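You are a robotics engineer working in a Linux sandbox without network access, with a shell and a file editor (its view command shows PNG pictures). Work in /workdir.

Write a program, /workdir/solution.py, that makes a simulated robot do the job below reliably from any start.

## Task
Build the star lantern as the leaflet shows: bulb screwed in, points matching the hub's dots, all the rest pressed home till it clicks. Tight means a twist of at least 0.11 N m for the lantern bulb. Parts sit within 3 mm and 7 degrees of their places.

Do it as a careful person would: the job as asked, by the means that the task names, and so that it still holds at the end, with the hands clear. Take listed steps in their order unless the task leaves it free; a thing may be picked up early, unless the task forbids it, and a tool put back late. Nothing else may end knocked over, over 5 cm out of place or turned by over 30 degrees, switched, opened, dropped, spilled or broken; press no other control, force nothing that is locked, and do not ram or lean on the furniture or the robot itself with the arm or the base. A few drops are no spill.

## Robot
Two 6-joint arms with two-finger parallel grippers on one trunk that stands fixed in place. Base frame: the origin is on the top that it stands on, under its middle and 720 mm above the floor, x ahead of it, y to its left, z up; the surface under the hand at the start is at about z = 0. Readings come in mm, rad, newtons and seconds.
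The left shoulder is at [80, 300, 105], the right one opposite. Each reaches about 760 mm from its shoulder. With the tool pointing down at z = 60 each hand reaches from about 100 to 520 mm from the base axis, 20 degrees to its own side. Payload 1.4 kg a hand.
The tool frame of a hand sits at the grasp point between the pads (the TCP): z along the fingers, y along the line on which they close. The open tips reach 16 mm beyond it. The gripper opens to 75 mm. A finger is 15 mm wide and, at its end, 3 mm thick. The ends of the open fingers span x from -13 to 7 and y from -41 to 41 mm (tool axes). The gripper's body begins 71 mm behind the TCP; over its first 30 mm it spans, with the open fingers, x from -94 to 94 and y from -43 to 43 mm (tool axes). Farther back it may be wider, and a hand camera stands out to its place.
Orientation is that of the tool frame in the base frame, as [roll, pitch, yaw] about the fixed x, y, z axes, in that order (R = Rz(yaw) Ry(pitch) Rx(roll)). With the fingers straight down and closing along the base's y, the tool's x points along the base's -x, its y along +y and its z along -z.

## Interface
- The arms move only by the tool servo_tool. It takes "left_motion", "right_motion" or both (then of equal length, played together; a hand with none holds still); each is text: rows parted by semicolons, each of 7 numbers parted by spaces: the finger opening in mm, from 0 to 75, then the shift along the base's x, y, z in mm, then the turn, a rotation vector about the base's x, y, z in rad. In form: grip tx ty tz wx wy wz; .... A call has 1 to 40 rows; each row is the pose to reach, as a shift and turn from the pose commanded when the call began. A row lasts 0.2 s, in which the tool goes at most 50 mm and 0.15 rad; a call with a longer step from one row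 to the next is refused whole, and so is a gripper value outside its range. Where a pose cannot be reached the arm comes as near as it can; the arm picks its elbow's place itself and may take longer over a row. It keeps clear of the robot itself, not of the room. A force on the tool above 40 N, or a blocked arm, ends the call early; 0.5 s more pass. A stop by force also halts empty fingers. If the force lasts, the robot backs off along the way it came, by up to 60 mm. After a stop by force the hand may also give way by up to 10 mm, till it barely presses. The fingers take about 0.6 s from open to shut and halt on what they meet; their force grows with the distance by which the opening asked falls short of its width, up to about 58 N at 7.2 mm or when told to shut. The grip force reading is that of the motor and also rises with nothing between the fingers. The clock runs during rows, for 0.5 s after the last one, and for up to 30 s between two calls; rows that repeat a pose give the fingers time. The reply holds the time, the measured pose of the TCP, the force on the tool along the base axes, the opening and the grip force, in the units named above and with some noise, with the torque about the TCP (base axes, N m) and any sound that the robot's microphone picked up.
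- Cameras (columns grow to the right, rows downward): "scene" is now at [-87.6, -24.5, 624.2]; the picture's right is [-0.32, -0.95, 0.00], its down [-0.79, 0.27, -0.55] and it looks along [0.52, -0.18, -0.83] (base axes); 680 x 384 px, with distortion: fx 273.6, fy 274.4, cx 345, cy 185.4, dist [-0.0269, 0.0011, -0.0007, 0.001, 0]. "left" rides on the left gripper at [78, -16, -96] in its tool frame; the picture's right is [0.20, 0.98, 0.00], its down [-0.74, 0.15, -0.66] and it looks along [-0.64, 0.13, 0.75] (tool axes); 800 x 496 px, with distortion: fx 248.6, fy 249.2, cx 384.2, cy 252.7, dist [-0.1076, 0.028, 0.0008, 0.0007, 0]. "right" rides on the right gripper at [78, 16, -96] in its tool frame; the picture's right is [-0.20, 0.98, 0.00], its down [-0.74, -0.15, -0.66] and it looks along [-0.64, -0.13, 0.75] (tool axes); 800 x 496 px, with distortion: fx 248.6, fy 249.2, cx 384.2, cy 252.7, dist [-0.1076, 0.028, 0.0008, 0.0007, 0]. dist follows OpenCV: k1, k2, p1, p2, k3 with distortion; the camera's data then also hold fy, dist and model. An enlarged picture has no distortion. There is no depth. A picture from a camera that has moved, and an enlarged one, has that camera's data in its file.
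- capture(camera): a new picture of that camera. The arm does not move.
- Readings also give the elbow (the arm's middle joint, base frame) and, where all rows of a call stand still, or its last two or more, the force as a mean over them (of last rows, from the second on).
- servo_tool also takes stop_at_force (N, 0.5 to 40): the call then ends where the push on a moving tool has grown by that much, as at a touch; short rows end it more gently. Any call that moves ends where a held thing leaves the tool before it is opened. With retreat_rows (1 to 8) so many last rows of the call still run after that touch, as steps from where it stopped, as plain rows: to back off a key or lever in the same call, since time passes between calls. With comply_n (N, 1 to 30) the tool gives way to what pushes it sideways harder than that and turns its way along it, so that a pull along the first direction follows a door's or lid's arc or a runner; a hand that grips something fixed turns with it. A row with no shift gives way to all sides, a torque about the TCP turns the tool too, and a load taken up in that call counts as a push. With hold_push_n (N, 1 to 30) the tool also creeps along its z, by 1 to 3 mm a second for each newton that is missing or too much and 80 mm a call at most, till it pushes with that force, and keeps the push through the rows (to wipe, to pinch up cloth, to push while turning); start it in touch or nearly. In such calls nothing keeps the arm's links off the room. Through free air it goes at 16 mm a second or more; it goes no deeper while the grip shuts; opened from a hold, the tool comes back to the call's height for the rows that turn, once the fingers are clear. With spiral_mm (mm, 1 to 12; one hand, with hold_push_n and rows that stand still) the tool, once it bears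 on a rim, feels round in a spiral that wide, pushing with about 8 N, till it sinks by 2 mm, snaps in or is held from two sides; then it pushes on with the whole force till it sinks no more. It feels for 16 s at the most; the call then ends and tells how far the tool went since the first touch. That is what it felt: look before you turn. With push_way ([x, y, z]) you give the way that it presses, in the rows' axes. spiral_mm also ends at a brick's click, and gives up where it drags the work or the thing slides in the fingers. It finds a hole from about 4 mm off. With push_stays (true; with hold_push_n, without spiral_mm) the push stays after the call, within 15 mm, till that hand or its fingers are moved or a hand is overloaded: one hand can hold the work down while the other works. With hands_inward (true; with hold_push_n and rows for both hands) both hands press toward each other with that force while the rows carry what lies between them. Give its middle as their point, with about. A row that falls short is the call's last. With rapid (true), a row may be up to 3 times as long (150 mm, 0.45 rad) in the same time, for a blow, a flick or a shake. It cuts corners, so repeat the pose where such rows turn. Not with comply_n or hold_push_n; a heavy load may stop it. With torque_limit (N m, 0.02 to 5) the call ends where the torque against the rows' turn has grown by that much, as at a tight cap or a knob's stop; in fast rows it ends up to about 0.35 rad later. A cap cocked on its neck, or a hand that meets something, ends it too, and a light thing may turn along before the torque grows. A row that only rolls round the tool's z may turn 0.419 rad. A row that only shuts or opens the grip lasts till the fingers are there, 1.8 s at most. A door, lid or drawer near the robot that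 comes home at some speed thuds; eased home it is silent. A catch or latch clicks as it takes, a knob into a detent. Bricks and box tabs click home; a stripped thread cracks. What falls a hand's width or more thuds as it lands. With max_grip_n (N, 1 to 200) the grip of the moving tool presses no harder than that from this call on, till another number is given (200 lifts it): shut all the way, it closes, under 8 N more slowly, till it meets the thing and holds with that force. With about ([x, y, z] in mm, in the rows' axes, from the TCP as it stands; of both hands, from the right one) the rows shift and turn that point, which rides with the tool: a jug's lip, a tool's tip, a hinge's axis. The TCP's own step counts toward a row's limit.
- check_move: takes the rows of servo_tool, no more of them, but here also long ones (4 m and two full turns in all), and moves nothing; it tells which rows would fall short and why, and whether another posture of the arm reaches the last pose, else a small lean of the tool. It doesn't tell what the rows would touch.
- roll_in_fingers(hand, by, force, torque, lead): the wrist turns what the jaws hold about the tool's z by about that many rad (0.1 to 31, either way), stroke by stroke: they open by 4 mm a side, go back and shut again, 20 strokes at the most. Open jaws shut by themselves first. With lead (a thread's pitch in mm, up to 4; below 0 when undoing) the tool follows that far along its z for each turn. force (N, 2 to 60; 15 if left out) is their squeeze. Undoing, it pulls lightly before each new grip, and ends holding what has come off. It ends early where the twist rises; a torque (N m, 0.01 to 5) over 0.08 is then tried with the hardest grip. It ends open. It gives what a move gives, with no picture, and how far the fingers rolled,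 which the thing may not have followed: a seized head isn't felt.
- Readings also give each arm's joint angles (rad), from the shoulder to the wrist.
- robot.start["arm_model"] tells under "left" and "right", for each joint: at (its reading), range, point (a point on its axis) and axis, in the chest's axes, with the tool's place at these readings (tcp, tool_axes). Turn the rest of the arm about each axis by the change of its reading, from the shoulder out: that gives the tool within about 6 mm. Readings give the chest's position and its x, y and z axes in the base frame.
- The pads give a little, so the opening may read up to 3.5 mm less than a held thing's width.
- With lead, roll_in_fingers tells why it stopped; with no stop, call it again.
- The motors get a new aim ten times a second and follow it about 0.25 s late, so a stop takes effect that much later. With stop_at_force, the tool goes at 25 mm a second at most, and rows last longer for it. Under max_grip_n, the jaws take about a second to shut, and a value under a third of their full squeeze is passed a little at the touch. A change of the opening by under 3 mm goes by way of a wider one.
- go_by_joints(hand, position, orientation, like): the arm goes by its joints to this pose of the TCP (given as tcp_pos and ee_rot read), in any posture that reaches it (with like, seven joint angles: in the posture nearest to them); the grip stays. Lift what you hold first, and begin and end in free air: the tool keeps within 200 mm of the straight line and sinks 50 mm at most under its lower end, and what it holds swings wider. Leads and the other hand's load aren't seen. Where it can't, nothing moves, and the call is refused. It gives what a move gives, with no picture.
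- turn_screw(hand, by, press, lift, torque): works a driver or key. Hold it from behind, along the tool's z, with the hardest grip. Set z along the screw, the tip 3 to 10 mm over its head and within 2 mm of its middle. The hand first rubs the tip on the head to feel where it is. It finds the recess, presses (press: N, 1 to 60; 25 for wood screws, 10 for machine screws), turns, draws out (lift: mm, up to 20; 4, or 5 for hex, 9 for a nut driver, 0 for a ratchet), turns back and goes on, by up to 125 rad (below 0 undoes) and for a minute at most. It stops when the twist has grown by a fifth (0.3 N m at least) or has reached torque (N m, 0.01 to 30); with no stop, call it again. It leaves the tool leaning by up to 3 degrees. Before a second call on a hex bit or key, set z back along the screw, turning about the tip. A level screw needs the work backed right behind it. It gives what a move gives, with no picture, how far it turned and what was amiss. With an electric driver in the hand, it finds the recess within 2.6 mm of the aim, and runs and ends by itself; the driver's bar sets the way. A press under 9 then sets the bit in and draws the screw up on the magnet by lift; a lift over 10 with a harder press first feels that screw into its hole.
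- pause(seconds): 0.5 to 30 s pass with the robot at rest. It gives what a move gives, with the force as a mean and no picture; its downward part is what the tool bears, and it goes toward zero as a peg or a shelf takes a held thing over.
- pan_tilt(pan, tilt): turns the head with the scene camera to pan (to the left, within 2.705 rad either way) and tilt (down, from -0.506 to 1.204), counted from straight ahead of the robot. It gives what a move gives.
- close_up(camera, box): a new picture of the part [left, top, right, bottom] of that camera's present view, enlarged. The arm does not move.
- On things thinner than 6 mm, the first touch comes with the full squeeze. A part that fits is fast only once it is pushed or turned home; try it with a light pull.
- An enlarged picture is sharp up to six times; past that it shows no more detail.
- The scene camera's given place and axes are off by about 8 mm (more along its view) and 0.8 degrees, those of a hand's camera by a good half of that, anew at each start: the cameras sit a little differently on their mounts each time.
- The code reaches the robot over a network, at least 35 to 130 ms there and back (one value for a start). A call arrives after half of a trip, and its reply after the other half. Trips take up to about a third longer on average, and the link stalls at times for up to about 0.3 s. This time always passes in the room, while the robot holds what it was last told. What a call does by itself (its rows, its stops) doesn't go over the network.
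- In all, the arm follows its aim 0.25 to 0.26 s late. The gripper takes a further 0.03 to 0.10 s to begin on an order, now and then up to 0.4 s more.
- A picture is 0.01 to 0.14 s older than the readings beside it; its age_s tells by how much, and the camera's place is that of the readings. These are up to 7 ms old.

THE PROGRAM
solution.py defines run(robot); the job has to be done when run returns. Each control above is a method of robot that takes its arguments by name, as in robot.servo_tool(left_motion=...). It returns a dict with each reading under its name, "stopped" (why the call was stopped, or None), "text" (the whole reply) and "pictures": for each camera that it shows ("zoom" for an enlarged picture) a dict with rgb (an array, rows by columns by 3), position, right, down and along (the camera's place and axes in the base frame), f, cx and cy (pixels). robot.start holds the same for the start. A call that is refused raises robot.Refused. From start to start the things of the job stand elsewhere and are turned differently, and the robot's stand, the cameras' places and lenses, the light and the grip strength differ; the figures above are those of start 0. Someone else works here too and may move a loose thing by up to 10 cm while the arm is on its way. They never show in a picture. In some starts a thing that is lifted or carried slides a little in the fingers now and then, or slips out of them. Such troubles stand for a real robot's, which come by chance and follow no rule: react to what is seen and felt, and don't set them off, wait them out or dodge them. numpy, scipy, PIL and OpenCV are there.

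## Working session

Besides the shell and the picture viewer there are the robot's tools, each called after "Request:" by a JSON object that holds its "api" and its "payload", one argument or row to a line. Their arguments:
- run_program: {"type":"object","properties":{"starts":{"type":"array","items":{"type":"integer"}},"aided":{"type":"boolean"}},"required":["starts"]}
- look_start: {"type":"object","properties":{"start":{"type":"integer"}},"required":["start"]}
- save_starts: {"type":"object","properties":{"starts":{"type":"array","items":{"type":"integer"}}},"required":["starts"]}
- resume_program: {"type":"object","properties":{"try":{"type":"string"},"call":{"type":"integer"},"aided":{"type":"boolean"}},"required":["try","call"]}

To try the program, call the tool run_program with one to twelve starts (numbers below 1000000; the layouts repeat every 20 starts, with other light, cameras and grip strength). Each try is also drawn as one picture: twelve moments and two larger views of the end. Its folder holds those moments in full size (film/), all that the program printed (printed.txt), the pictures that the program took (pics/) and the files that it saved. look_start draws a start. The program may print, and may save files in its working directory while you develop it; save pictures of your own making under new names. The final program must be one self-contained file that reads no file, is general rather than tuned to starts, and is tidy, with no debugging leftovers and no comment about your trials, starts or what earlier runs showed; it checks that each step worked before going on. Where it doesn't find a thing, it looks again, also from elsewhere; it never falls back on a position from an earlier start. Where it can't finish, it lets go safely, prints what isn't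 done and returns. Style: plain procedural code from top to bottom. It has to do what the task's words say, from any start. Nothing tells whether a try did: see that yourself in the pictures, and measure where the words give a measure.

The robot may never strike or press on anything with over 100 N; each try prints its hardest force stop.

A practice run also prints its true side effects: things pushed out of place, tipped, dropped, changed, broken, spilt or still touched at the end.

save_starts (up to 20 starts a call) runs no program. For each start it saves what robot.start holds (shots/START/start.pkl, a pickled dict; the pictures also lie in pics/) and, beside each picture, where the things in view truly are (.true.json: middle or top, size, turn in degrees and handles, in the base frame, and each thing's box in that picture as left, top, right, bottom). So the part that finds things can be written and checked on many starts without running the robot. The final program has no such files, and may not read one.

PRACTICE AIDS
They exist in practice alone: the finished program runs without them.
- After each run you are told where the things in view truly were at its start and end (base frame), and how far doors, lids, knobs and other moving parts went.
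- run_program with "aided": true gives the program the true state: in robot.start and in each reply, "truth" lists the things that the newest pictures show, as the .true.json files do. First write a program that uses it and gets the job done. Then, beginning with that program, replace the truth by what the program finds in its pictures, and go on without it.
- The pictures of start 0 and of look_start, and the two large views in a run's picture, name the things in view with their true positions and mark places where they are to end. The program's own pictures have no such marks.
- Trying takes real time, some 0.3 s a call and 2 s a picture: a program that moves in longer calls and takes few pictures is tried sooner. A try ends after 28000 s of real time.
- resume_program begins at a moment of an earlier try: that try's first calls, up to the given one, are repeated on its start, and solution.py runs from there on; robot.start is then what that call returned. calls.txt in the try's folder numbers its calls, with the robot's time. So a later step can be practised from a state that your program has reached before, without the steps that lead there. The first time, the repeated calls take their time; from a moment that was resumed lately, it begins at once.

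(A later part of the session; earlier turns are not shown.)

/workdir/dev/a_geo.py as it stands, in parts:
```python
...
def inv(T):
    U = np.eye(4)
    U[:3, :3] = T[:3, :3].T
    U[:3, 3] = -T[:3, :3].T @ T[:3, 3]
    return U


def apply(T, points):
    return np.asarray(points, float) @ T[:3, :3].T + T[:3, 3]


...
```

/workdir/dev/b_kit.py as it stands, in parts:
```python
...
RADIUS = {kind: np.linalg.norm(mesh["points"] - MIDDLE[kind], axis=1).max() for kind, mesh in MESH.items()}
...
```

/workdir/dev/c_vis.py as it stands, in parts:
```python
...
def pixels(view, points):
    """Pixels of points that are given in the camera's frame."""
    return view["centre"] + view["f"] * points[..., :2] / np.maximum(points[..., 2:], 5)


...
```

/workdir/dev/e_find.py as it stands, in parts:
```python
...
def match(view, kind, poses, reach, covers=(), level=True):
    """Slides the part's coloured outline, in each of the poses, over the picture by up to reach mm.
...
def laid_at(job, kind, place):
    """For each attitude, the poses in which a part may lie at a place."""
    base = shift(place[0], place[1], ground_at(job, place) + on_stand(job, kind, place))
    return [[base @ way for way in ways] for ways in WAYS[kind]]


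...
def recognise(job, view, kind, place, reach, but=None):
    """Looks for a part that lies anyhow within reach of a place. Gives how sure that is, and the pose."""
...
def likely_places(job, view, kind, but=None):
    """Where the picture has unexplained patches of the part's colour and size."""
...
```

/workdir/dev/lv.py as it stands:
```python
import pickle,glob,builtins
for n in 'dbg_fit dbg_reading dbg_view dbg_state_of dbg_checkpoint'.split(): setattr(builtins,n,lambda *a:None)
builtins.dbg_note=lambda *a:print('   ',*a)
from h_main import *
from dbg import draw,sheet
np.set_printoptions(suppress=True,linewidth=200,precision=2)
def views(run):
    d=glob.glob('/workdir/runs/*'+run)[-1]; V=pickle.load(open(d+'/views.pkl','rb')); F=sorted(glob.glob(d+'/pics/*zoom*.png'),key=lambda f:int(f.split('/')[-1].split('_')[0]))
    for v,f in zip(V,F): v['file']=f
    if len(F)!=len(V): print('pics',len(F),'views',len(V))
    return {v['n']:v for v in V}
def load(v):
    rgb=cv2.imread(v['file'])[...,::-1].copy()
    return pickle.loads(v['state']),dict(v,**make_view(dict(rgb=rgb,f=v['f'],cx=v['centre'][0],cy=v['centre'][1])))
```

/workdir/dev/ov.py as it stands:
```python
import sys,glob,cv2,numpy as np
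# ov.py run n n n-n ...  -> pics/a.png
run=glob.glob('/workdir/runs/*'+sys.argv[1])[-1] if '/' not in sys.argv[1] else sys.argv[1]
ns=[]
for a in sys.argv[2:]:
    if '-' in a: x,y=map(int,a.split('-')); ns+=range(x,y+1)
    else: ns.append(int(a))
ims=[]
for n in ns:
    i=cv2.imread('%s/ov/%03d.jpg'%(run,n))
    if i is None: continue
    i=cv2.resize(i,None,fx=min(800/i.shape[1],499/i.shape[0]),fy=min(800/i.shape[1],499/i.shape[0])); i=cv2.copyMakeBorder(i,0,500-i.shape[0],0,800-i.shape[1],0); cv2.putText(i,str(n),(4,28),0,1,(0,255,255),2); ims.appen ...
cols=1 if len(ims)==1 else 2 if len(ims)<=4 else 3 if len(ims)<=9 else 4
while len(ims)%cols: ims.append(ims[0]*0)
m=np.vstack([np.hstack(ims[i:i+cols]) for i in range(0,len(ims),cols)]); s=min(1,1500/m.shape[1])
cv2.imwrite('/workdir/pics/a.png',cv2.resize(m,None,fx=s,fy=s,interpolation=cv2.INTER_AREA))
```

View /workdir/runs/015_start1/film.png

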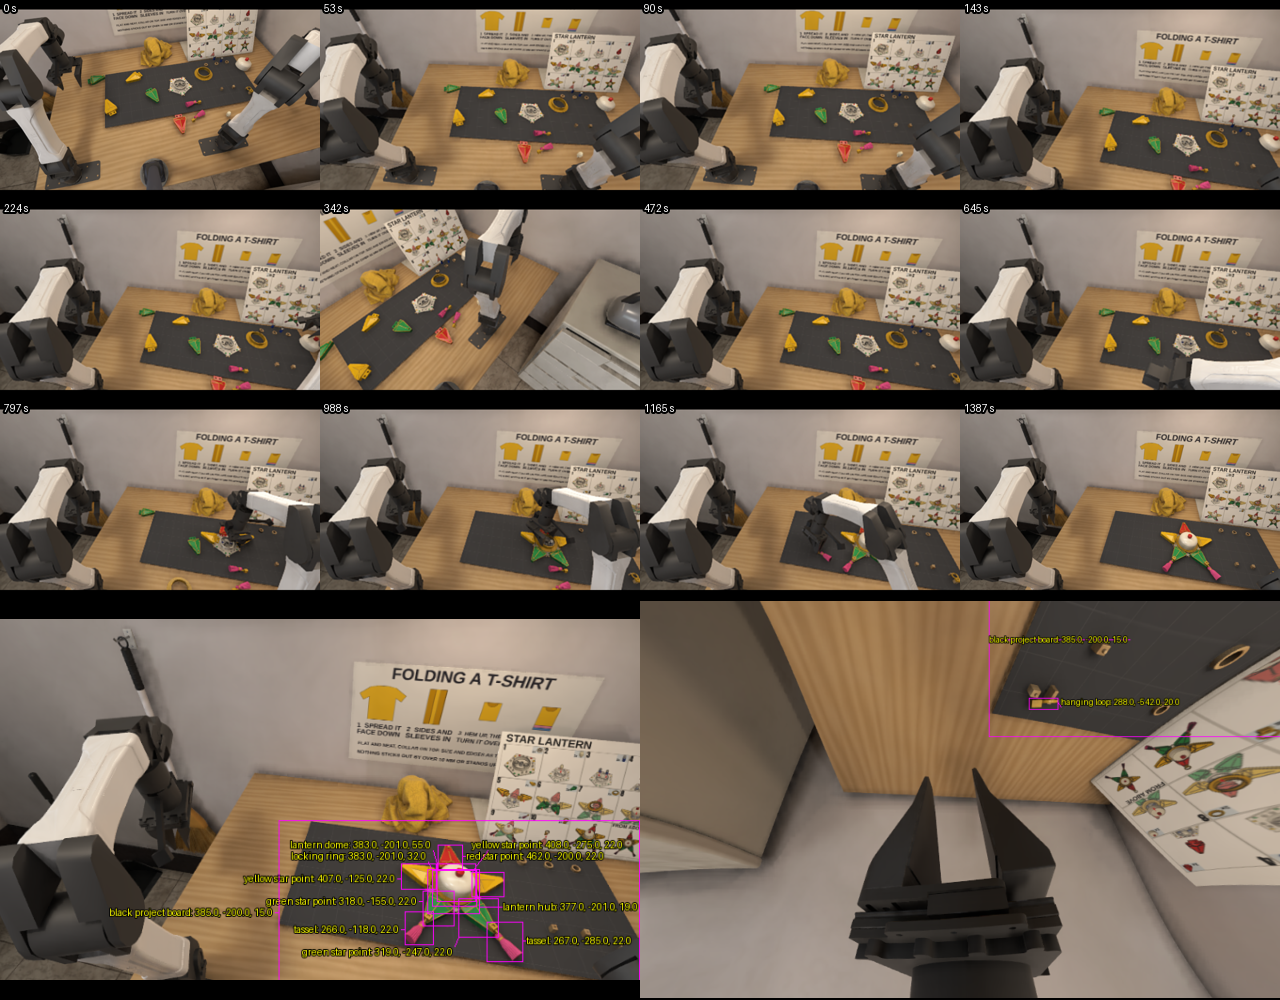

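```bash
cd /workdir/runs/015_start1; grep -n "bulb" log.txt | head -24 | cut -c1-200; echo; awk -F'[][ ]' '$2>=1322 && $2<=1416' log.txt | cut -c1-200 | head -80
```

```text
27:[37 47s p22]    guess bulb score 0.37 quality 0.29 sure 0.33 [ 564.2 -296.9   17.1] [ 0.03 -0.02  1.  ]
28:[37 47s p22]    guess bulb score 0.51 quality 0.32 sure 0.36 [ 570.3 -298.3   10. ] [-0.96  0.06  0.26]
29:[37 47s p22]    guess bulb score 0.51 quality 0.28 sure 0.33 [ 570.3 -299.1    9. ] [-0.99  0.1   0.01]
30:[38 47s p23]    guess bulb score 0.45 quality 0.24 sure 0.33 [ 324.5 -639.    17. ] [-0.01 -0.    1.  ]
31:[38 47s p23]    guess bulb score 0.48 quality 0.26 sure 0.32 [ 329.7 -645.6    9.1] [-1.    0.04  0.02]
32:[38 47s p23]    guess bulb score 0.49 quality 0.26 sure 0.32 [ 330.  -644.6    9.6] [-1.   -0.   -0.07]
33:[39 47s p24]    guess bulb score 0.35 quality 0.17 sure 0.20 [ 383.4 -714.     9.1] [-1.   -0.    0.01]
34:[39 47s p24]    guess bulb score 0.33 quality 0.07 sure 0.12 [ 390.  -722.1    9.3] [-1.    0.01  0.06]
35:[40 47s p25]    guess bulb score 0.33 quality 0.21 sure 0.26 [ 556.8 -420.8   26. ] [-0.03 -0.01  1.  ]
36:[40 47s p25]    guess bulb score 0.40 quality 0.30 sure 0.30 [ 550.4 -432.4   18.3] [-1.   -0.02 -0.08]
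37:[40 47s p25]    guess bulb score 0.44 quality 0.35 sure 0.35 [ 549.4 -435.3   19.6] [-0.97 -0.04 -0.25]
42:[47 51s p31]    guess bulb score 0.34 quality 0.10 sure 0.14 [701.7 443.4   9.1] [-1.    0.    0.03]
43:[47 51s p31]    guess bulb score 0.31 quality 0.10 sure 0.13 [705.7 442.6   9.5] [-1.   -0.   -0.05]
44:[48 51s p32]    guess bulb score 0.37 quality 0.17 sure 0.25 [ 717.5 -291.    17. ] [-0.   -0.01  1.  ]
45:[48 51s p32]    guess bulb score 0.54 quality 0.31 sure 0.37 [ 737.7 -291.2    9.5] [-0.99  0.03  0.11]
46:[48 51s p32]    guess bulb score 0.50 quality 0.25 sure 0.32 [ 740.8 -294.5    9.5] [-0.99  0.05  0.11]
47:[49 51s p33]    guess bulb score 0.34 quality 0.10 sure 0.15 [694.9 442.8   9. ] [-1.   -0.04  0.01]
48:[49 51s p33]    guess bulb score 0.33 quality 0.10 sure 0.14 [693.2 443.8   9.3] [-1.    0.02  0.07]
65:[55 55s p38]    guess bulb score 0.46 quality 0.21 sure 0.31 [ 126.7 -435.    17.1] [ 0.02 -0.    1.  ]
66:[55 55s p38]    guess bulb score 0.52 quality 0.20 sure 0.28 [ 131.7 -444.     9.7] [-0.98  0.02  0.17]
67:[55 55s p38]    guess bulb score 0.53 quality 0.30 sure 0.36 [ 135.  -443.8    9.4] [-0.99  0.14 -0.06]
68:[56 55s p39]    guess bulb score 0.38 quality 0.27 sure 0.32 [  75.8 -360.3   17.1] [0.06 0.03 1.  ]
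69:[56 55s p39]    guess bulb score 0.50 quality 0.21 sure 0.28 [  77.4 -362.6   10. ] [-0.94 -0.19  0.29]
70:[56 55s p39]    guess bulb score 0.50 quality 0.28 sure 0.34 [  80.3 -359.5    9.1] [-1.   -0.    0.02]

[1322 1229s p814] star 0.60 [-0.4  0.1 -1. ] [ 0.1 -0.6 -0.3]
[1322 1229s p814] RESULT tassel 0.60 0.59 [-0.2  0.   0.9] [-0.5  0.3  1.4]
[1322 1229s p814] STEP tassel True 92s
[1322 1229s p814] CHECKPOINT loop real 2296
[1322 1229s p814] PLAN loop right (13.7, 0, -15) 0 2.0 True [ 504. -190.   25.] [0. 0. 1.]
[1324 1232s p815]    guess loop score 0.89 quality 0.80 sure 0.84 [ 291.4 -523.7   31.1] [-0.  0.  1.]
[1324 1232s p815]    guess loop score 0.89 quality 0.80 sure 0.84 [ 291.4 -523.7   31. ] [-0.  0.  1.]
[1324 1232s p815] seen from above loop [-0.1  0.6  0.5] [ 1.2  0.  -0.5] 0.990728584055318 0
[1326 1235s p815] moved, off by [0.1 0.9 0.3] [ 0.1  0.1 -0. ]
[1327 1235s p816] approach 12 quality 0.71 off [-2.1 -0.5  1.6]
[1328 1236s p816] moved, off by [-0.4  0.   0.3] [ 0.2  0.2 -0.2]
[1329 1236s p817] approach 0 quality 0.59 off [-0.8 -0.5  0.8]
[1330 1238s p817] gripped loop 13.3 25.9
[1332 1239s p818] held loop 0.64 [-2.1 -0.4 -0.9] [-0.2 -0.4  0.4]
[1334 1242s p819] held loop 0.58 [-0. -0.  0.] [-0.  0. -0.]
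[1334 1242s p819] star 0.62 [0.9 1.8 1. ] [0.2 0.3 0.5]
[1334 1242s p819] carrier 0.72 [-0.  -0.   0.2]
[1334 1242s p819] CHECKPOINT hover loop real 2321
[1335 1244s p819] moved, off by [ 0.9  0.6 -0.2] [-0.6 -0.3 -0.2]
[1336 1244s p820] held loop 0.56 [-0. -0.  0.] [ 0. -0. -0.]
[1336 1244s p820] star 0.00 [0. 0. 0.] [-0.  0.  0.]
[1340 1250s p820] moved, off by [-0.4  0.8 -0.1] [ 0.3 -0.1 -0.1]
[1344 1256s p820] PLAN loop right (13.7, 270, 0) 0 6.3 True [ 504. -190.   25.] [0. 0. 1.]
[1346 1260s p821]    guess loop score 0.88 quality 0.79 sure 0.83 [ 294.1 -525.9   33.7] [-0.16 -0.01  0.99]
[1346 1260s p821]    guess loop score 0.88 quality 0.79 sure 0.83 [ 294.1 -526.    33.4] [-0.16 -0.02  0.99]
[1346 1260s p821] seen from above loop [-0.5 -0.4 -0.2] [-0.9 10.8  0.6] 1.8351963339495811 0
[1347 1261s p821] moved, off by [-0.5  0.7  1.1] [-0.1  0.1 -0.1]
[1348 1261s p822] approach 12 quality 0.81 off [-0.9  1.5  0.3]
[1349 1262s p822] moved, off by [-0.4  0.9  0.1] [ 0.3  0.1 -0. ]
[1350 1262s p823] approach 0 quality 0.69 off [-3.7  0.7  0.7]
[1351 1264s p823] moved, off by [-0.2  1.2 -0.5] [-0.2  0.1  0.2]
[1353 1265s p824] PLAN loop right (13.7, 0, -15) 0 7.3 True [ 504. -190.   25.] [0. 0. 1.]
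[1355 1269s p825]    guess loop score 0.50 quality 0.19 sure 0.31 [ 298.3 -537.2   33.4] [0.09 0.28 0.96]
[1355 1269s p825]    guess loop score 0.47 quality 0.16 sure 0.27 [ 300.1 -536.5   31.4] [ 0.21 -0.02  0.98]
[1355 1269s p825]    guess loop score 0.44 quality 0.15 sure 0.26 [ 297.7 -529.7   30.4] [ 0.11 -0.14  0.98]
[1357 1269s p827]    guess loop score 0.42 quality 0.33 sure 0.37 [575.1 -49.8   5. ] [ 0.02 -0.04  1.  ]
[1357 1269s p827]    guess loop score 0.39 quality 0.20 sure 0.28 [570.8 -61.6   4.5] [-0.02 -0.03  1.  ]
[1358 1269s p828]    guess loop score 0.42 quality 0.36 sure 0.39 [575.1 -49.6   5.3] [-0.01 -0.07  1.  ]
[1358 1269s p828]    guess loop score 0.42 quality 0.26 sure 0.33 [571.9 -54.1   4.8] [0.05 0.02 1.  ]
[1359 1269s p829]    guess loop score 0.47 quality 0.16 sure 0.27 [ 300.2 -536.6   31. ] [ 0.22 -0.01  0.97]
[1359 1269s p829]    guess loop score 0.43 quality 0.14 sure 0.24 [ 297.2 -529.8   30.8] [ 0.22 -0.08  0.97]
[1363 1275s p831]    guess bulb score 0.38 quality 0.28 sure 0.33 [ 563.8 -296.7   17.1] [0.04 0.   1.  ]
[1363 1275s p831]    guess bulb score 0.51 quality 0.25 sure 0.31 [ 570.2 -297.6    9.7] [-0.98  0.09  0.17]
[1363 1275s p831]    guess bulb score 0.50 quality 0.30 sure 0.35 [ 570.1 -298.5    9.9] [-0.97  0.    0.24]
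[1364 1275s p832]    guess bulb score 0.44 quality 0.26 sure 0.34 [ 323.7 -638.    17. ] [-0.01 -0.01  1.  ]
[1364 1275s p832]    guess bulb score 0.49 quality 0.26 sure 0.32 [ 329.1 -644.7    9. ] [-1.    0.01  0.01]
[1364 1275s p832]    guess bulb score 0.49 quality 0.30 sure 0.35 [ 329.1 -644.1    9.4] [-1.   -0.   -0.05]
[1365 1275s p833]    guess bulb score 0.34 quality 0.16 sure 0.20 [ 381.1 -710.8    9.1] [-1.   -0.01  0.02]
[1365 1275s p833]    guess bulb score 0.35 quality 0.16 sure 0.20 [ 382.4 -712.6    9.1] [-1.   -0.    0.02]
[1366 1275s p834]    guess bulb score 0.34 quality 0.08 sure 0.13 [ 394.3 -728.1    9.1] [-1.    0.    0.02]
[1366 1275s p834]    guess bulb score 0.35 quality 0.16 sure 0.19 [ 395.2 -729.4    9.1] [-1.   -0.   -0.01]
[1369 1278s p836]    guess bulb score 0.34 quality 0.10 sure 0.14 [702.4 443.5   9.1] [-1.   -0.    0.03]
[1369 1278s p836]    guess bulb score 0.33 quality 0.10 sure 0.14 [701.4 443.3   9. ] [-1.    0.01  0.  ]
[1370 1278s p837]    guess bulb score 0.37 quality 0.16 sure 0.25 [ 717.8 -291.2   17. ] [ 0.01 -0.01  1.  ]
[1370 1278s p837]    guess bulb score 0.55 quality 0.26 sure 0.34 [ 738.8 -292.8    9.1] [-1.   -0.05  0.03]
[1370 1278s p837]    guess bulb score 0.50 quality 0.26 sure 0.32 [ 742.6 -294.5    9.3] [-0.99  0.16  0.07]
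[1371 1278s p838]    guess bulb score 0.34 quality 0.11 sure 0.15 [702.4 443.7   9.2] [-1.    0.01  0.04]
[1371 1278s p838]    guess bulb score 0.34 quality 0.11 sure 0.15 [679.9 443.4   9.4] [-1.    0.01  0.09]
[1374 1281s p840]    guess bulb score 0.47 quality 0.23 sure 0.33 [ 126.8 -433.9   17. ] [0.   0.02 1.  ]
[1374 1281s p840]    guess bulb score 0.53 quality 0.19 sure 0.28 [ 132.1 -443.1    9.4] [-1.   -0.03  0.08]
[1374 1281s p840]    guess bulb score 0.53 quality 0.29 sure 0.36 [ 134.5 -442.2   10.1] [-0.99  0.02 -0.13]
[1375 1281s p841]    guess bulb score 0.37 quality 0.29 sure 0.33 [  75.8 -360.1   17.2] [0.07 0.03 1.  ]
[1375 1281s p841]    guess bulb score 0.51 quality 0.21 sure 0.29 [  76.7 -361.7    9.9] [-0.97 -0.02  0.23]
[1375 1281s p841]    guess bulb score 0.51 quality 0.26 sure 0.32 [  79.4 -360.     9.2] [-1.    0.   -0.03]
[1376 1281s p842]    guess bulb score 0.32 quality 0.19 sure 0.24 [ 216.5 -403.2   17. ] [ 0. -0.  1.]
[1376 1281s p842]    guess bulb score 0.51 quality 0.34 sure 0.37 [ 223.8 -410.2   13.7] [-1.    0.05 -0.02]
[1376 1281s p842]    guess bulb score 0.50 quality 0.31 sure 0.36 [ 223.2 -409.9   14.4] [-1.   -0.04  0.03]
[1377 1281s p843]    guess bulb score 0.32 quality 0.21 sure 0.26 [ 565.  -423.1   17.1] [-0.02 -0.01  1.  ]
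[1377 1281s p843]    guess bulb score 0.42 quality 0.25 sure 0.28 [ 550.  -431.4   17.3] [-0.99  0.02 -0.13]
[1377 1281s p843]    guess bulb score 0.42 quality 0.27 sure 0.30 [ 552.2 -434.1   17. ] [-0.98 -0.06 -0.17]
[1380 1284s p845]    guess bulb score 0.37 quality 0.16 sure 0.24 [14.5 46.8 17. ] [0.   0.02 1.  ]
[1380 1284s p845]    guess bulb score 0.46 quality 0.19 sure 0.26 [15.1 46.9  9.1] [-0.99  0.11  0.04]
[1380 1284s p845]    guess bulb score 0.43 quality 0.22 sure 0.27 [12.2 48.6  9.3] [-1.    0.03 -0.04]
[1383 1286s p847]    guess bulb score 0.32 quality 0.23 sure 0.27 [ 551.  -420.4   26. ] [-0.01  0.    1.  ]
[1383 1286s p847]    guess bulb score 0.44 quality 0.28 sure 0.31 [ 546.5 -432.5   18.7] [-1.    0.01 -0.08]
[1383 1286s p847]    guess bulb score 0.42 quality 0.31 sure 0.32 [ 545.8 -435.7   19.6] [-0.98 -0.08 -0.21]
[1384 1286s p848]    guess bulb score 0.42 quality 0.24 sure 0.32 [ 317.7 -774.8   17. ] [0. 0. 1.]
[1384 1286s p848]    guess bulb score 0.52 quality 0.33 sure 0.38 [ 320.6 -784.4    9. ] [-1.   -0.02  0.01]
[1384 1286s p848]    guess bulb score 0.51 quality 0.36 sure 0.39 [ 320.8 -783.7    9.4] [-1.    0.02  0.08]
[1385 1286s p849]    guess bulb score 0.40 quality 0.21 sure 0.29 [ 296.2 -610.5   17. ] [0.   0.01 1.  ]
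```

```bash
cd /workdir/dev; grep -E "guess bulb" ../runs/015_start1/log.txt | awk '{ if ($11>0.42) print }' | head -12 | cut -c1-200; python3 ov.py 015_start1 817-825
```

```text
[86 75s p63]    guess bulb score 0.68 quality 0.37 sure 0.46 [ 584.1 -702.     8.5] [-0.98  0.19 -0.06]
[92 78s p68]    guess bulb score 0.88 quality 0.58 sure 0.68 [ 701.  -691.9    9.7] [-1.    0.03 -0.01]
[92 78s p68]    guess bulb score 0.87 quality 0.63 sure 0.70 [ 698.7 -690.2   11.7] [-1.   -0.    0.07]
[143 110s p108]    guess bulb score 0.67 quality 0.32 sure 0.46 [ 575.  -691.1   15.3] [ 0.02 -0.02  1.  ]
[144 110s p109]    guess bulb score 0.66 quality 0.33 sure 0.47 [ 572.4 -689.1   16.2] [-0. -0.  1.]
[149 113s p113]    guess bulb score 0.89 quality 0.59 sure 0.69 [ 699.7 -690.1    9.4] [-1.    0.04 -0.02]
[149 113s p113]    guess bulb score 0.89 quality 0.58 sure 0.68 [ 699.6 -690.1    9.5] [-1.   -0.02 -0.04]
[201 146s p154]    guess bulb score 0.66 quality 0.31 sure 0.45 [ 573.  -691.5   16.4] [-0.01 -0.01  1.  ]
[202 146s p155]    guess bulb score 0.66 quality 0.32 sure 0.46 [ 573.1 -691.6   16.4] [-0.01 -0.01  1.  ]
[207 149s p159]    guess bulb score 0.89 quality 0.56 sure 0.67 [ 704.9 -693.     9.9] [-1.    0.02  0.  ]
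[207 149s p159]    guess bulb score 0.90 quality 0.58 sure 0.68 [ 704.7 -693.    10.1] [-1.   -0.05 -0.02]
[265 185s p205]    guess bulb score 0.88 quality 0.59 sure 0.68 [ 699.8 -690.6    9.5] [-1.    0.04 -0.01]
```

View /workdir/pics/a.png

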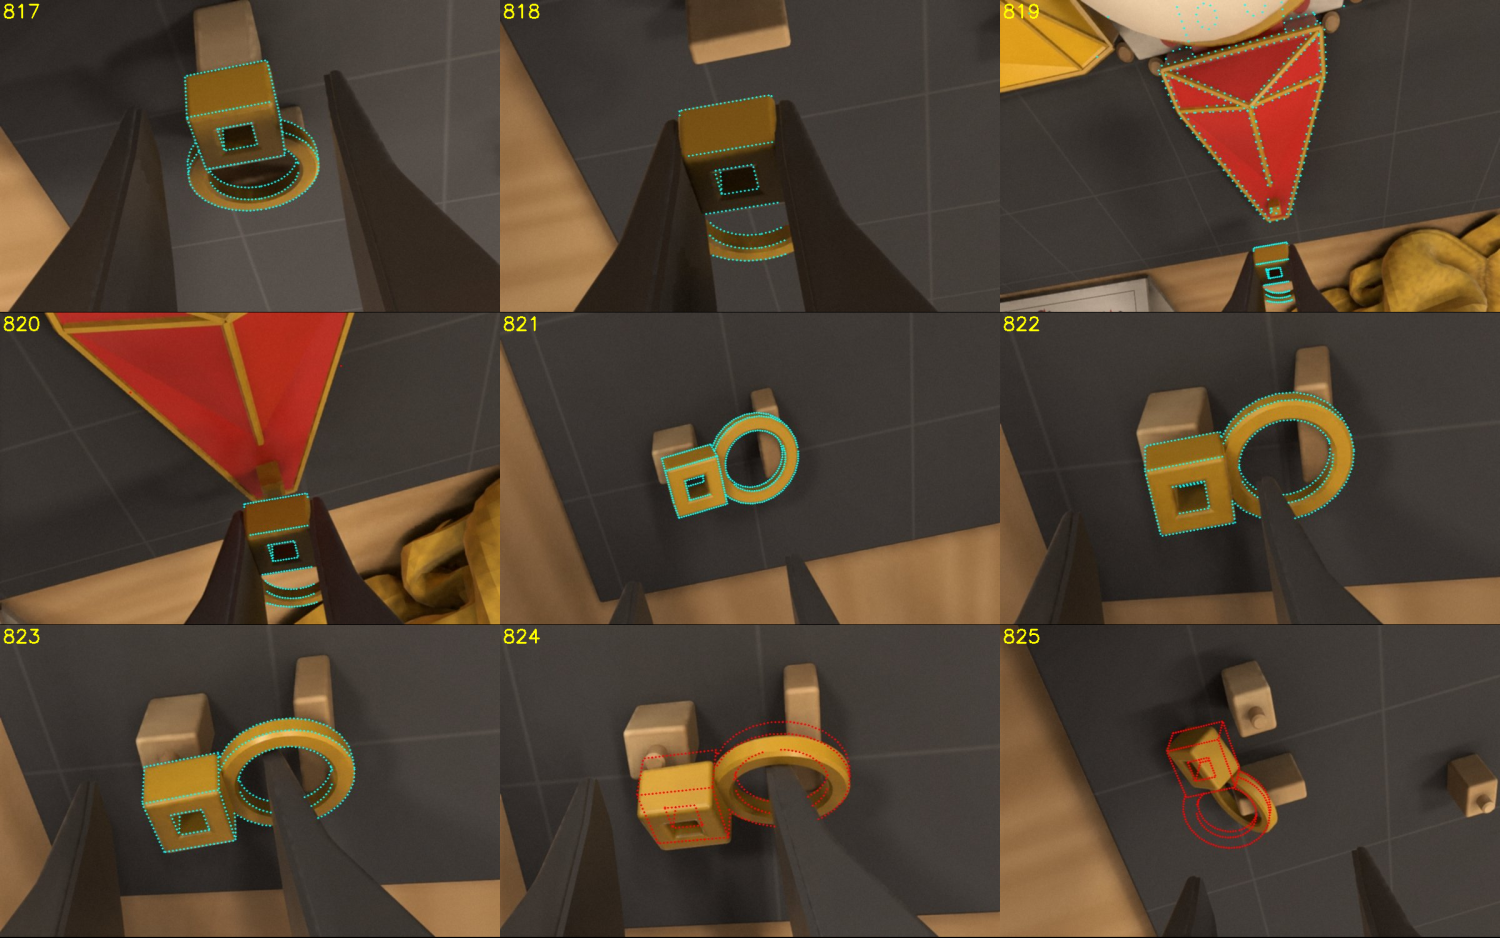

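```bash
cd /workdir/dev; cat > t1.py <<'E'
from lv import *
import sys
V=views('015_start1')
p=np.array([174,-371,17.])
for n,v in V.items():
    if n>68 and n<826: continue
    l=apply(inv(v['pose']),p); u=pixels(v,l)
    if l[2]>20 and (u>0).all() and (u<v['size']).all(): print(n,v['camera'],u.round(),round(v['f']/l[2],2))
E
python3 t1.py; grep -E "bulb" ../runs/015_start1/log.txt | tail -5
```

```text
1 scene [631. 254.] 1.15
34 scene [330. 230.] 1.13
38 scene [133. 241.] 2.66
39 scene [156.  19.] 2.63
40 scene [367. 319.] 2.63
839 scene [330. 228.] 1.13
840 scene [138. 238.] 2.63
841 scene [156.  21.] 2.63
842 scene [370. 317.] 2.65
886 right [524. 207.] 1.79
901 right [320. 146.] 2.01
909 left [385. 479.] 0.51
[1406 1299s p866]    guess bulb score 0.35 quality 0.12 sure 0.20 [ 543.8 -421.3   26.1] [-0.   -0.02  1.  ]
[1406 1299s p866]    guess bulb score 0.43 quality 0.16 sure 0.22 [ 538.  -432.8   17.8] [-1.   -0.02 -0.01]
[1406 1299s p866]    guess bulb score 0.41 quality 0.20 sure 0.25 [ 535.7 -436.4   18.9] [-1.   -0.01 -0.04]
[1410 1302s p869]    guess bulb score 0.89 quality 0.56 sure 0.67 [ 700.9 -690.1    9.5] [-1.    0.03 -0.01]
[1410 1302s p869]    guess bulb score 0.87 quality 0.57 sure 0.67 [ 696.5 -689.    10.9] [-1.   -0.03 -0.04]
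```

```bash
cd /workdir/dev; python3 ov.py 015_start1 1 34 38 40 68 886; cat > t1.py <<'E'
from lv import *
V=views('015_start1')
for n in (1,34):
    job,v=load(V[n]); print(n,[p.round() for p in likely_places(job,v,'bulb')])
    for place in likely_places(job, v, 'bulb'):
        g=match(v,'bulb',sum(laid_at(job,'bulb',place),[]),0.5*RADIUS['bulb']+5,[])
        print(place.round(), g and round(g[0][0],2))
job,v=load(V[38]); print(recognise(job,v,'bulb',np.array([180,-365,17.]),12))
job,v=load(V[40]); print(recognise(job,v,'bulb',np.array([180,-365,17.]),12))
E
python3 t1.py
```

```text
1 [array([ 192., -376.,   23.]), array([ 438., -566.,   23.]), array([ 174., -408.,   23.]), array([ 112., -372.,   23.]), array([ 336., -204.,   23.]), array([ 144., -356.,   23.]), array([ 438., -238.,   23.]), array([ 376., -152.,   23.])]
[ 192. -376.   23.] 0.88
[ 438. -566.   23.] 0.3
[ 174. -408.   23.] 0.47
[ 112. -372.   23.] 0.46
[ 336. -204.   23.] 0.38
[ 144. -356.   23.] 0.46
[ 438. -238.   23.] 0.39
[ 376. -152.   23.] 0.39
34 [array([ 314., -636.,   23.]), array([ 554., -428.,   23.]), array([ 128., -438.,   23.]), array([ 550., -302.,   23.]), array([ 220., -408.,   23.]), array([  74., -352.,   23.]), array([ -40., -602.,   23.]), array([ 216., -388.,   23.])]
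[ 314. -636.   23.] 0.41
[ 554. -428.   23.] 0.48
[ 128. -438.   23.] 0.52
[ 550. -302.   23.] 0.45
[ 220. -408.   23.] 0.5
[  74. -352.   23.] 0.51
[ -40. -602.   23.] 0.43
[ 216. -388.   23.] 0.44
       guess bulb score 0.46 quality 0.40 sure 0.43 [ 181.2 -369.1   17. ] [0.   0.01 1.  ]
       guess bulb score 0.46 quality 0.27 sure 0.31 [ 185.8 -373.    10. ] [-0.99 -0.02 -0.12]
       guess bulb score 0.47 quality 0.27 sure 0.31 [ 184.2 -372.2    9.1] [-1.    0.01 -0.01]
(np.float64(0.4303411865768629), array([[   1.  ,    0.02,   -0.  ,  181.25],
       [  -0.02,    1.  ,   -0.01, -368.94],
       [   0.  ,    0.01,    1.  ,    0.03],
       [   0.  ,    0.  ,    0.  ,    1.  ]]))
       guess bulb score 0.46 quality 0.39 sure 0.42 [ 181.2 -369.    17. ] [ 0. -0.  1.]
       guess bulb score 0.47 quality 0.26 sure 0.31 [ 186.2 -373.3    9.2] [-1.    0.04 -0.02]
       guess bulb score 0.48 quality 0.28 sure 0.32 [ 184.  -371.8    9.3] [-1.   -0.02  0.06]
(np.float64(0.42271842509925517), array([[   1.  ,    0.01,   -0.  ,  181.25],
       [  -0.01,    1.  ,    0.  , -369.01],
       [   0.  ,   -0.  ,    1.  ,    0.  ],
       [   0.  ,    0.  ,    0.  ,    1.  ]]))
```

View /workdir/pics/a.png

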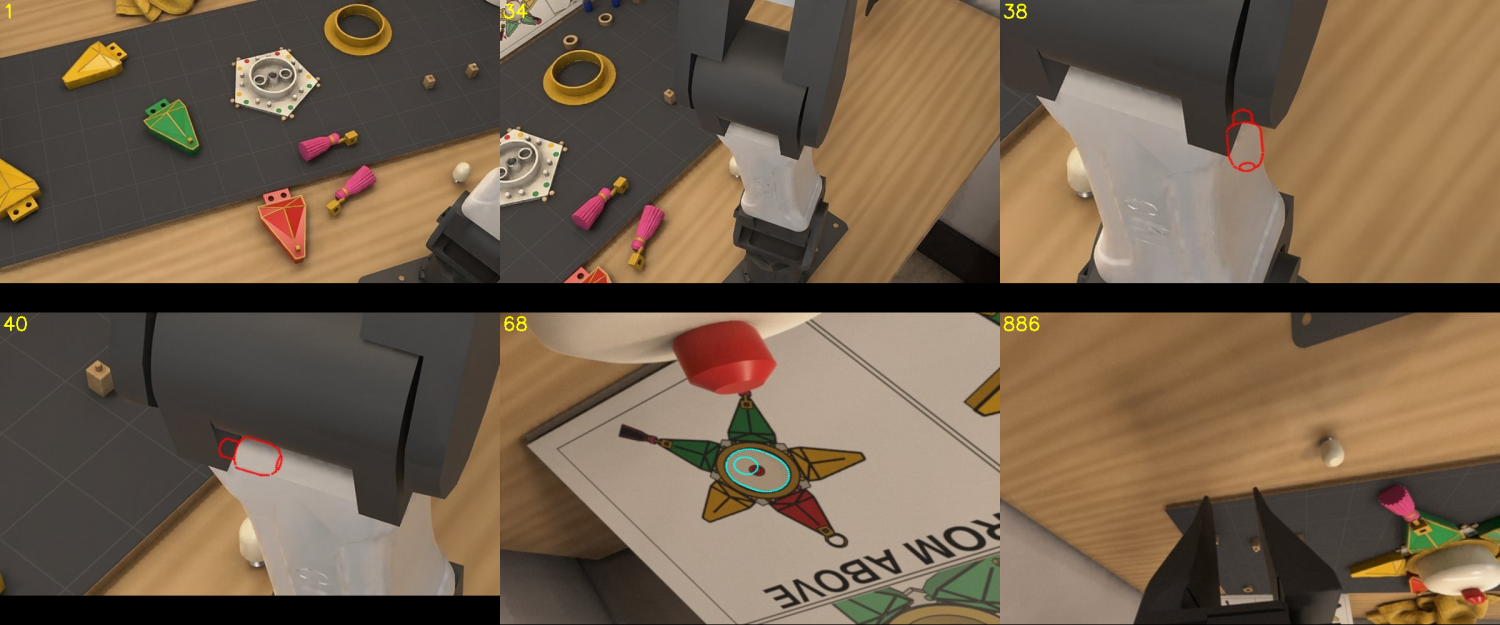

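```bash
cd /workdir/runs/015_start1; awk -F'[][ ]' '($2>=844 && $2<=874)' log.txt | grep -v guess | cut -c1-170; echo ...; awk -F'[][ ]' '($2>=902 && $2<=907) || ($2>=977 && $2<=1042)' log.txt | grep -vE "guess|moved|held|star " | cut -c1-170
```

```text
[844 550s p663] STEP bulb False 472s
[844 550s p663] CHECKPOINT battery real 1110
[844 550s p663] PLAN battery right (12, 0, -15) 0 2.3 True [ 389. -211.   14.] [0. 0. 1.]
[846 554s p664] seen from above battery [4.2 6.7 2. ] [-0.   0.2 -0. ] 1.8097243012224098 0
[848 557s p664] moved, off by [0.1 1.  0. ] [-0.1 -0.1  0.1]
[849 557s p665] approach 15 quality 0.73 off [-0.3 -0.4  0.1]
[852 560s p665] moved, off by [ 0.5 -0.6  0.6] [-0.   0.1  0.2]
[853 560s p666] approach 0 quality 0.71 off [ 0.4 -0.3  0.6]
[854 561s p666] gripped battery 10.9 25.0
[856 563s p667] held battery 0.73 [-0.2 -0.4  0.2] [-0.7  2.6 -0.1]
[858 566s p668] held battery 0.84 [ 0. -0.  0.] [0. 0. 0.]
[858 566s p668] star 0.66 [ 1.2 -0.5  1. ] [-0.  -0.5  0.2]
[858 566s p668] CHECKPOINT hover battery real 1132
[859 568s p668] moved, off by [-2.2 -1.4  0.5] [-0.6  0.6  0. ]
[860 568s p669] held battery 0.71 [-0. -0.  0.] [0. 0. 0.]
[860 568s p669] star 0.63 [-1.7 -0.6 -0. ] [ 0.   0.5 -0.2]
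[862 570s p669] moved, off by [ 0.7 -0.4  0.9] [-0.2  0.1 -0.1]
[864 572s p670] held battery 0.68 [0. 0. 0.] [ 0. -0. -0.]
[864 572s p670] star 0.60 [ 0.9 -0.2  0. ] [ 0.1 -0.  -0. ]
[864 572s p670]   >> battery touch [-2.2 -1.5 -0.1] [8.  8.7 0. ] [ 0.72 -0.69  0.01] 12
[866 577s p671] held battery 0.70 [-0.  0.  0.] [0. 0. 0.]
[866 577s p671] star 0.55 [0.9 0.9 0. ] [-0.2 -0.3  0.9]
[866 577s p671]   >> battery felt in [ 0.2 -0.3 -2.9] [0.3 0.2 0. ]
[867 579s p671]   >> battery press 3 clicks 0 [ 0.4 -0.4 -7.4] [0.3 0.1 0. ]
[868 579s p671] TEXT None heard: snap [0.1, -1.4, 0.2] [0.4, 0.0, 9.3]
[868 581s p671]   >> battery press 7 clicks 1 [ 0.5 -0.2 -9.9] [-0.1  0.1 -0. ]
[873 586s p672] star 0.65 [-0.7 -0.2  0.2] [-0.   0.1  0. ]
[873 586s p672] RESULT battery 0.59 0.17 [0.5 0.7 0.4] [ 2.5 -1.1  0. ]
[873 586s p672] STEP battery True 36s
[873 586s p672] CHECKPOINT battery real 1170
[873 586s p672] PLAN battery right (12, 0, 15) 0 3.8 True [ 389. -174.   14.] [0. 0. 1.]
...
[902 629s p681] RESULT battery 0.54 0.30 [-0.3 -1.1 -2.2] [-1.3 -0.3 -0. ]
[902 629s p681] STEP battery True 42s
[902 629s p681] CHECKPOINT red point real 1240
[902 629s p681] PLAN red point right (54, 180, 0) 0 9.2 False [175. -14.  -0.] [0. 0. 1.]
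[906 633s p684] seen from above red point [-43.7  41.4  -0.1] [ 1.1 -0.3  0.4] 0.0594400927788467 0
[906 633s p684] PLAN red point right (54, 0, 0) 0 2.4 True [ 440. -192.    9.] [0. 0. 1.]
[977 726s p708] PLAN yellow point right (54, 180, 0) -12 8.0 True [ 406. -241.    9.] [0. 0. 1.]
[978 730s p708] PLAN yellow point right (54, 0, -12) -12 12.8 True [ 406. -241.    9.] [0. 0. 1.]
[981 737s p709] seen from above yellow point [-2.7  7.5  0.7] [ 1.  -1.1 -0. ] 3.3821850118106718 4
[985 740s p710] approach 21 quality 0.56 off [4.2 0.1 1.3]
[987 743s p710] PLAN yellow point right (54, 180, 0) -12 12.4 True [ 406. -241.    9.] [0. 0. 1.]
[990 750s p711] seen from above yellow point [ 2.2 -3.2  0.4] [ 0.2 -1.   0.2] 6.5159417760491944 1.5
[993 752s p712] approach 23 quality 0.53 off [ 0.8 -0.9 -1. ]
[997 755s p713] approach 0 quality 0.51 off [ 0.3 -1.6  4.1]
[1001 758s p714] approach 0 quality 0.52 off [-0.  -1.6  3.5]
[1005 761s p715] approach 0 quality 0.53 off [ 0.6 -3.3  3.2]
[1006 762s p715] gripped yellow point 54.8 28.7
[1011 770s p717] CHECKPOINT hover yellow point real 1475
[1017 776s p719]   >> yellow point touch [ 4.9  0.1 -0.2] [-6.4 -2.8 -0.2] [ 0.34 -0.94 -0.  ] 7
[1019 782s p720]   >> yellow point felt in [ 3.5  0.8 -0.7] [-1.1 -0.6 -0.3]
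[1026 789s p722]   >> yellow point touch [ 3.6  0.1 -0.7] [-6.7 -2.6 -0.2] [ 0.34 -0.94 -0.  ] 7
[1028 796s p723]   >> yellow point felt in [ 5.4  0.1 -1.4] [-1.2 -0.4  0. ]
[1035 803s p725]   >> yellow point touch [ 4.7 -1.5 -0.5] [-6.5 -2.3 -0.2] [ 0.34 -0.94 -0.  ] 7
[1037 809s p726]   >> yellow point felt in [-0.1 -1.7 -4.4] [-0.9  0.3  0.3]
[1038 811s p726]   >> yellow point press 4 clicks 0 [-0.2 -1.9 -4.8] [-0.8  0.4  0.3]
[1042 815s p727] RESULT yellow point 0.41 0.43 [-0.2 -1.1  1.5] [-1.5  0.7  0.7]
[1042 815s p727] STEP yellow point True 109s
[1042 815s p727] CHECKPOINT green point real 1558
[1042 815s p727] PLAN green point right (54, 180, -12) 0 3.1 True [ 347. -164.    9.] [0. 0. 1.]
```

```bash
cd /workdir/runs/015_start1; awk -F'[][ ]' '($2>=1079 && $2<=1127) || ($2>=1204 && $2<=1316)' log.txt | grep -vE "guess|star |carrier" | cut -c1-170
```

```text
[1079 863s p739] RESULT green point 0.76 0.75 [-0.5 -0.9 -0.9] [0.9 0.4 1.8]
[1079 863s p739] STEP green point True 48s
[1079 863s p739] CHECKPOINT green point real 1646
[1079 863s p739] PLAN green point left (54, 180, 0) 0 11.3 False [315. -14.   9.] [0. 0. 1.]
[1082 871s p740] seen from above green point [  2.3   9.  -11.9] [ 0.7 -0.1 -0. ] 0.573609667276746 0
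[1084 873s p740] moved, off by [ 1.  -0.   0.6] [ 0.4 -0.6 -0. ]
[1085 873s p741] approach 24 quality 0.73 off [-2.4  0.9  0.4]
[1088 876s p741] moved, off by [0.  0.9 0.3] [ 0.2  0.1 -0. ]
[1089 876s p742] approach 0 quality 0.69 off [ 1.4  0.  -0.7]
[1090 878s p742] gripped green point 53.1 27.6
[1092 879s p743] held green point 0.58 [-2.4  0.4 11.6] [ -0.4 -25.2   1. ]
[1092 879s p743] no way left [nan nan nan nan nan nan] True
[1092 879s p743] no way left [nan nan nan nan nan nan] True
[1095 883s p743] moved, off by [1.5 0.9 3.5] [ 0.2 -0.5  0.1]
[1099 890s p743] PLAN green point left (54, 180, 24) 0 13.9 False [304.  25.   9.] [0. 0. 1.]
[1101 891s p744] seen from above green point [-0.3  1.9  0.6] [-24.1  -4.2   0.2] 2.4002752784969 1.5
[1101 891s p744] PLAN green point left (54, 0, 0) 0 12.5 False [315.  14.   9.] [0. 0. 1.]
[1103 899s p744] PLAN green point left (54, 180, 0) 0 17.0 False [315. -14.   9.] [0. 0. 1.]
[1106 906s p745] seen from above green point [0.9 2.2 0. ] [-0.3 -0.3  0.4] 5.184337114618861 0
[1107 908s p745] moved, off by [ 0.9  0.1 -0.5] [ 0.3 -0.1 -0.1]
[1108 908s p746] approach 24 quality 0.69 off [ 0.9  1.2 -0.9]
[1111 911s p746] moved, off by [0.9 0.9 1.3] [ 0.2 -0.2  0.1]
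[1112 911s p747] approach 0 quality 0.69 off [1.1 1.9 2.4]
[1114 913s p747] moved, off by [0.6 1.5 0.4] [ 0.2 -0.2  0.3]
[1115 913s p748] approach 0 quality 0.68 off [1.4 0.4 0.2]
[1116 915s p748] gripped green point 53.1 26.0
[1118 916s p749] held green point 0.68 [0.  0.2 1.1] [-0.1  0.1  0.5]
[1120 921s p750] held green point 0.66 [-0. -0. -0.] [-0. -0.  0.]
[1122 924s p750] moved, off by [-1.6  1.6 -2.1] [0.1 0.5 0.1]
[1126 930s p750] PLAN green point right (54, 180, -12) 0 3.1 True [ 349. -223.    9.] [0. 0. 1.]
[1204 1029s p777] RESULT dome 0.68 0.19 [-0.6  0.7  1.2] [-0.4 -0.5 -0. ]
[1204 1029s p777] STEP dome True 34s
[1204 1029s p777] CHECKPOINT tassel real 1899
[1204 1029s p777] PLAN tassel right (13.7, 270, 45) 0 20.2 False [290.  29.  20.] [0.1 0.  1. ]
[1205 1029s p777] TEXT None right hand out of reach, approached as far as the arm can: row 10 (row 10: the arm would meet the robot's body; short by 13.0 mm and 0.0 rad) 
[1205 1037s p777] PLAN tassel right (9.2, 180, 0) 0 23.2 False [267. 137.  17.] [ 0.1 -0.9  0.3]
[1207 1049s p778] seen from above tassel [ 4.5  0.9 -1.3] [0.4 8.  0. ] 2.3017802955982116 inf
[1207 1049s p778] PLAN tassel right (13.7, 270, 45) 0 24.3 False [290.  29.  20.] [0.1 0.  1. ]
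[1209 1061s p779] seen from above tassel [-5.4  1.3  1.6] [ -3.4 -10.8  -2.3] 8.259033147450179 0
[1210 1061s p779] TEXT None right hand out of reach, approached as far as the arm can: row 1 (row 1: the arm would meet the robot's body; short by 14.0 mm and 0.07 rad) [
[1210 1062s p779] moved, off by [ 4.8 -0.3 36.1] [3.4 9.7 2.8]
[1211 1064s p779] PLAN tassel right (9.2, 0, 0) -12 25.3 False [261. 123.  17.] [ 0.1 -0.9  0.3]
[1213 1076s p780] seen from above tassel [ 4.9 -2.6  0.8] [-0.   4.3  1.9] 0.1515475451576074 4
[1214 1078s p780] moved, off by [0.3 0.1 0.2] [-0.3  0.1 -0.1]
[1215 1078s p781] approach 20 quality 0.59 off [-1.5 -0.1  2.8]
[1216 1079s p781] moved, off by [-0.4 -0.5 -0.2] [-0.1  0.   0.1]
[1217 1079s p782] approach 0 quality 0.49 off [-1.1 -0.7  0.4]
[1218 1080s p782] gripped tassel 9.6 31.3
[1220 1082s p783] held tassel 0.53 [-1.2 -0.4  1.3] [ 0.2  0.1 -0.5]
[1222 1086s p784] held tassel 0.51 [ 0. -0. -0.] [-0.  0. -0.]
[1224 1088s p784] moved, off by [ 1.3 -1.  -1.6] [-0.1 -0.  -0.3]
[1228 1094s p784] PLAN tassel left (13.7, 90, -27) 0 10.2 True [ 295. -127.   25.] [0. 0. 1.]
[1231 1106s p785] seen from above tassel [-2.7 -2.3 -1. ] [10.1 -1.4 -1.3] 2.2091925916115693 0
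[1232 1108s p785] moved, off by [-0.1  0.  -1.4] [-0.6  0.3  0.2]
[1233 1108s p786] approach 19 quality 0.71 off [ 0.8  0.1 -1.3]
[1234 1109s p786] moved, off by [-0.6 -1.   0.5] [-0.   0.1 -0.2]
[1235 1109s p787] approach 0 quality 0.70 off [-0.6 -1.   0.6]
[1236 1112s p787] gripped tassel 13.4 30.2
[1238 1113s p788] held tassel 0.63 [ 3.6  0.8 -0.4] [-0.3 -3.2 -0.2]
[1241 1121s p789] held tassel 0.69 [ 0. -0.  0.] [-0.  0. -0.]
[1241 1121s p789] CHECKPOINT hover tassel real 2056
[1242 1122s p789] moved, off by [ 0.8  0.4 -1.5] [ 0.4 -0.  -0. ]
[1243 1122s p790] held tassel 0.55 [ 0.  0. -0.] [-0. -0.  0.]
[1245 1125s p790] moved, off by [-0.5  1.4  0.7] [ 0.   0.1 -0.1]
[1247 1127s p791] held tassel 0.54 [ 0. -0.  0.] [ 0.  0. -0.]
[1247 1127s p791]   >> tassel touch [-2.6 -1.7 -1.9] [-2.  12.  -0.3] [-0.98 -0.18  0.  ] 12
[1248 1127s p791] TEXT None heard: snap [2.1, -3.1, 2.4] [1.8, -2.1, 0.8]
[1249 1132s p792] held tassel 0.58 [ 0. -0. -0.] [0. 0. 0.]
[1249 1132s p792]   >> tassel felt in [-0.4 -3.5 -3.1] [-0.1 -1.  -0.2]
[1254 1138s p793] RESULT tassel 0.80 0.78 [0.3 0.1 0.7] [-1.2 -0.6 -1.3]
[1254 1138s p793] STEP tassel True 109s
[1254 1138s p793] CHECKPOINT tassel real 2102
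[1254 1138s p793] PLAN tassel right (9.2, 0, 168) 12 27.0 False [302.  27.  17.] [0.1 0.9 0.3]
[1259 1154s p794] seen from above tassel [ 3.6 -0.2 -2.3] [-2.7 -1.4 -0.5] 0.7992184470296074 0
[1261 1156s p794] moved, off by [ 0.3 -0.5  0.8] [ 0.1 -0.3  0. ]
[1262 1156s p795] approach 24 quality 0.55 off [-0.4 -0.5  0.8]
[1263 1158s p795] moved, off by [ 0.3 -0.7 -0.6] [-0.4  0.3 -0. ]
[1264 1158s p796] approach 0 quality 0.50 off [-0.8 -0.4 -0.7]
[1265 1160s p796] gripped tassel 9.7 30.3
[1267 1161s p797] held tassel 0.59 [-2.  -0.2 -1.7] [-0.1 -5.1 -0.1]
[1269 1164s p798] held tassel 0.55 [ 0.6  0.4 -1.7] [0.9 0.5 0. ]
[1270 1165s p798] moved, off by [-0.6  1.   1.2] [-0.1 -0.2  0.1]
[1274 1171s p798] PLAN tassel right (13.7, 180, -12) -24 10.1 True [ 298. -262.   25.] [0. 0. 1.]
[1276 1174s p799] seen from above tassel [-2.2  1.8 -0.6] [1.8 1.2 5.2] 2.933567340337927 1.5
[1277 1176s p799] moved, off by [-0.  -0.4  0.4] [ 0.  -0.2 -0.1]
[1278 1176s p800] approach 18 quality 0.49 off [-0.4  0.7 -0.6]
[1281 1179s p800] moved, off by [-0.4  0.6  3. ] [-0.1 -0.4  0.3]
[1282 1179s p801] approach 0 quality 0.42 off [ 2.4  0.9 10.2]
[1283 1181s p801] moved, off by [ 2.1  2.7 11.1] [ 0.2 -1.3  0.6]
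[1284 1182s p801] PLAN tassel right (13.7, 180, -24) -12 17.3 True [ 298. -262.   25.] [0. 0. 1.]
[1286 1188s p802] seen from above tassel [23.  -7.4 15.5] [31.6 62.8 -6. ] 1.1617427656111272 0
[1286 1188s p802] PLAN tassel right (13.7, 180, -12) 0 1.6 True [ 298. -262.   25.] [0. 0. 1.]
[1288 1192s p803] seen from above tassel [-1.6 -4.2 -1.9] [2.2 0.6 2. ] 0.7789398311333706 0
[1291 1195s p803] moved, off by [-0.7 -2.  -2.4] [-0.4  0.1 -0.1]
[1292 1195s p804] approach 14 quality 0.56 off [-3.1 -0.2 -1.7]
[1294 1197s p804] moved, off by [ 0.5 -0.7  1. ] [ 0. -0. -0.]
[1295 1197s p805] approach 0 quality 0.57 off [-1.   1.2  0.5]
[1296 1199s p805] gripped tassel 13.2 30.1
[1298 1200s p806] held tassel 0.58 [ 0.6 -0.1 -2.8] [-1.3 -0.8  0.7]
[1300 1203s p807] held tassel 0.54 [-0.  0.  0.] [ 0. -0.  0.]
[1300 1203s p807] CHECKPOINT hover tassel real 2227
[1301 1204s p807] moved, off by [-1.  -0.2 -0.4] [-0.   0.5  0.1]
[1302 1204s p808] held tassel 0.51 [-0. -0.  0.] [-0.  0.  0.]
[1304 1206s p808] moved, off by [-0.2 -0.9  0.4] [ 0.  -0.  -0.2]
[1306 1208s p809] held tassel 0.51 [-0. -0.  0.] [ 0. -0. -0.]
[1306 1208s p809]   >> tassel touch [-2.4  1.8  1.3] [-12.    0.8  -0. ] [-0.13 -0.99  0.  ] 12
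[1308 1213s p810] held tassel 0.52 [ 0. -0.  0.] [0. 0. 0.]
[1308 1213s p810]   >> tassel felt in [-2.9  0.8  0.2] [-0.4 -0.8 -0.7]
[1310 1216s p810] moved, off by [ 0.2 -0.4 -1.3] [-0.1  0.2 -0. ]
[1311 1216s p811] held tassel 0.50 [-0. -0.  0.] [-0.  0.  0.]
[1313 1218s p811] moved, off by [-0.6  0.1  0.4] [-0.  -0.1  0.1]
[1315 1219s p812] held tassel 0.50 [-0.  0.  0.] [-0. -0. -0.]
[1315 1219s p812]   >> tassel touch [-1.4  0.3  0.9] [ 1.4 11.2 -0.4] [-0.99  0.13 -0.01] 12
[1316 1219s p812] TEXT None heard: snap [0.9, 0.4, 0.6] [0.2, 0.0, 2.3]
```

```bash
cd /workdir/dev; python3 ov.py 015_start1 711-713 715 716 719 720 726 727 799 800 801
```

```text
(no output)
```

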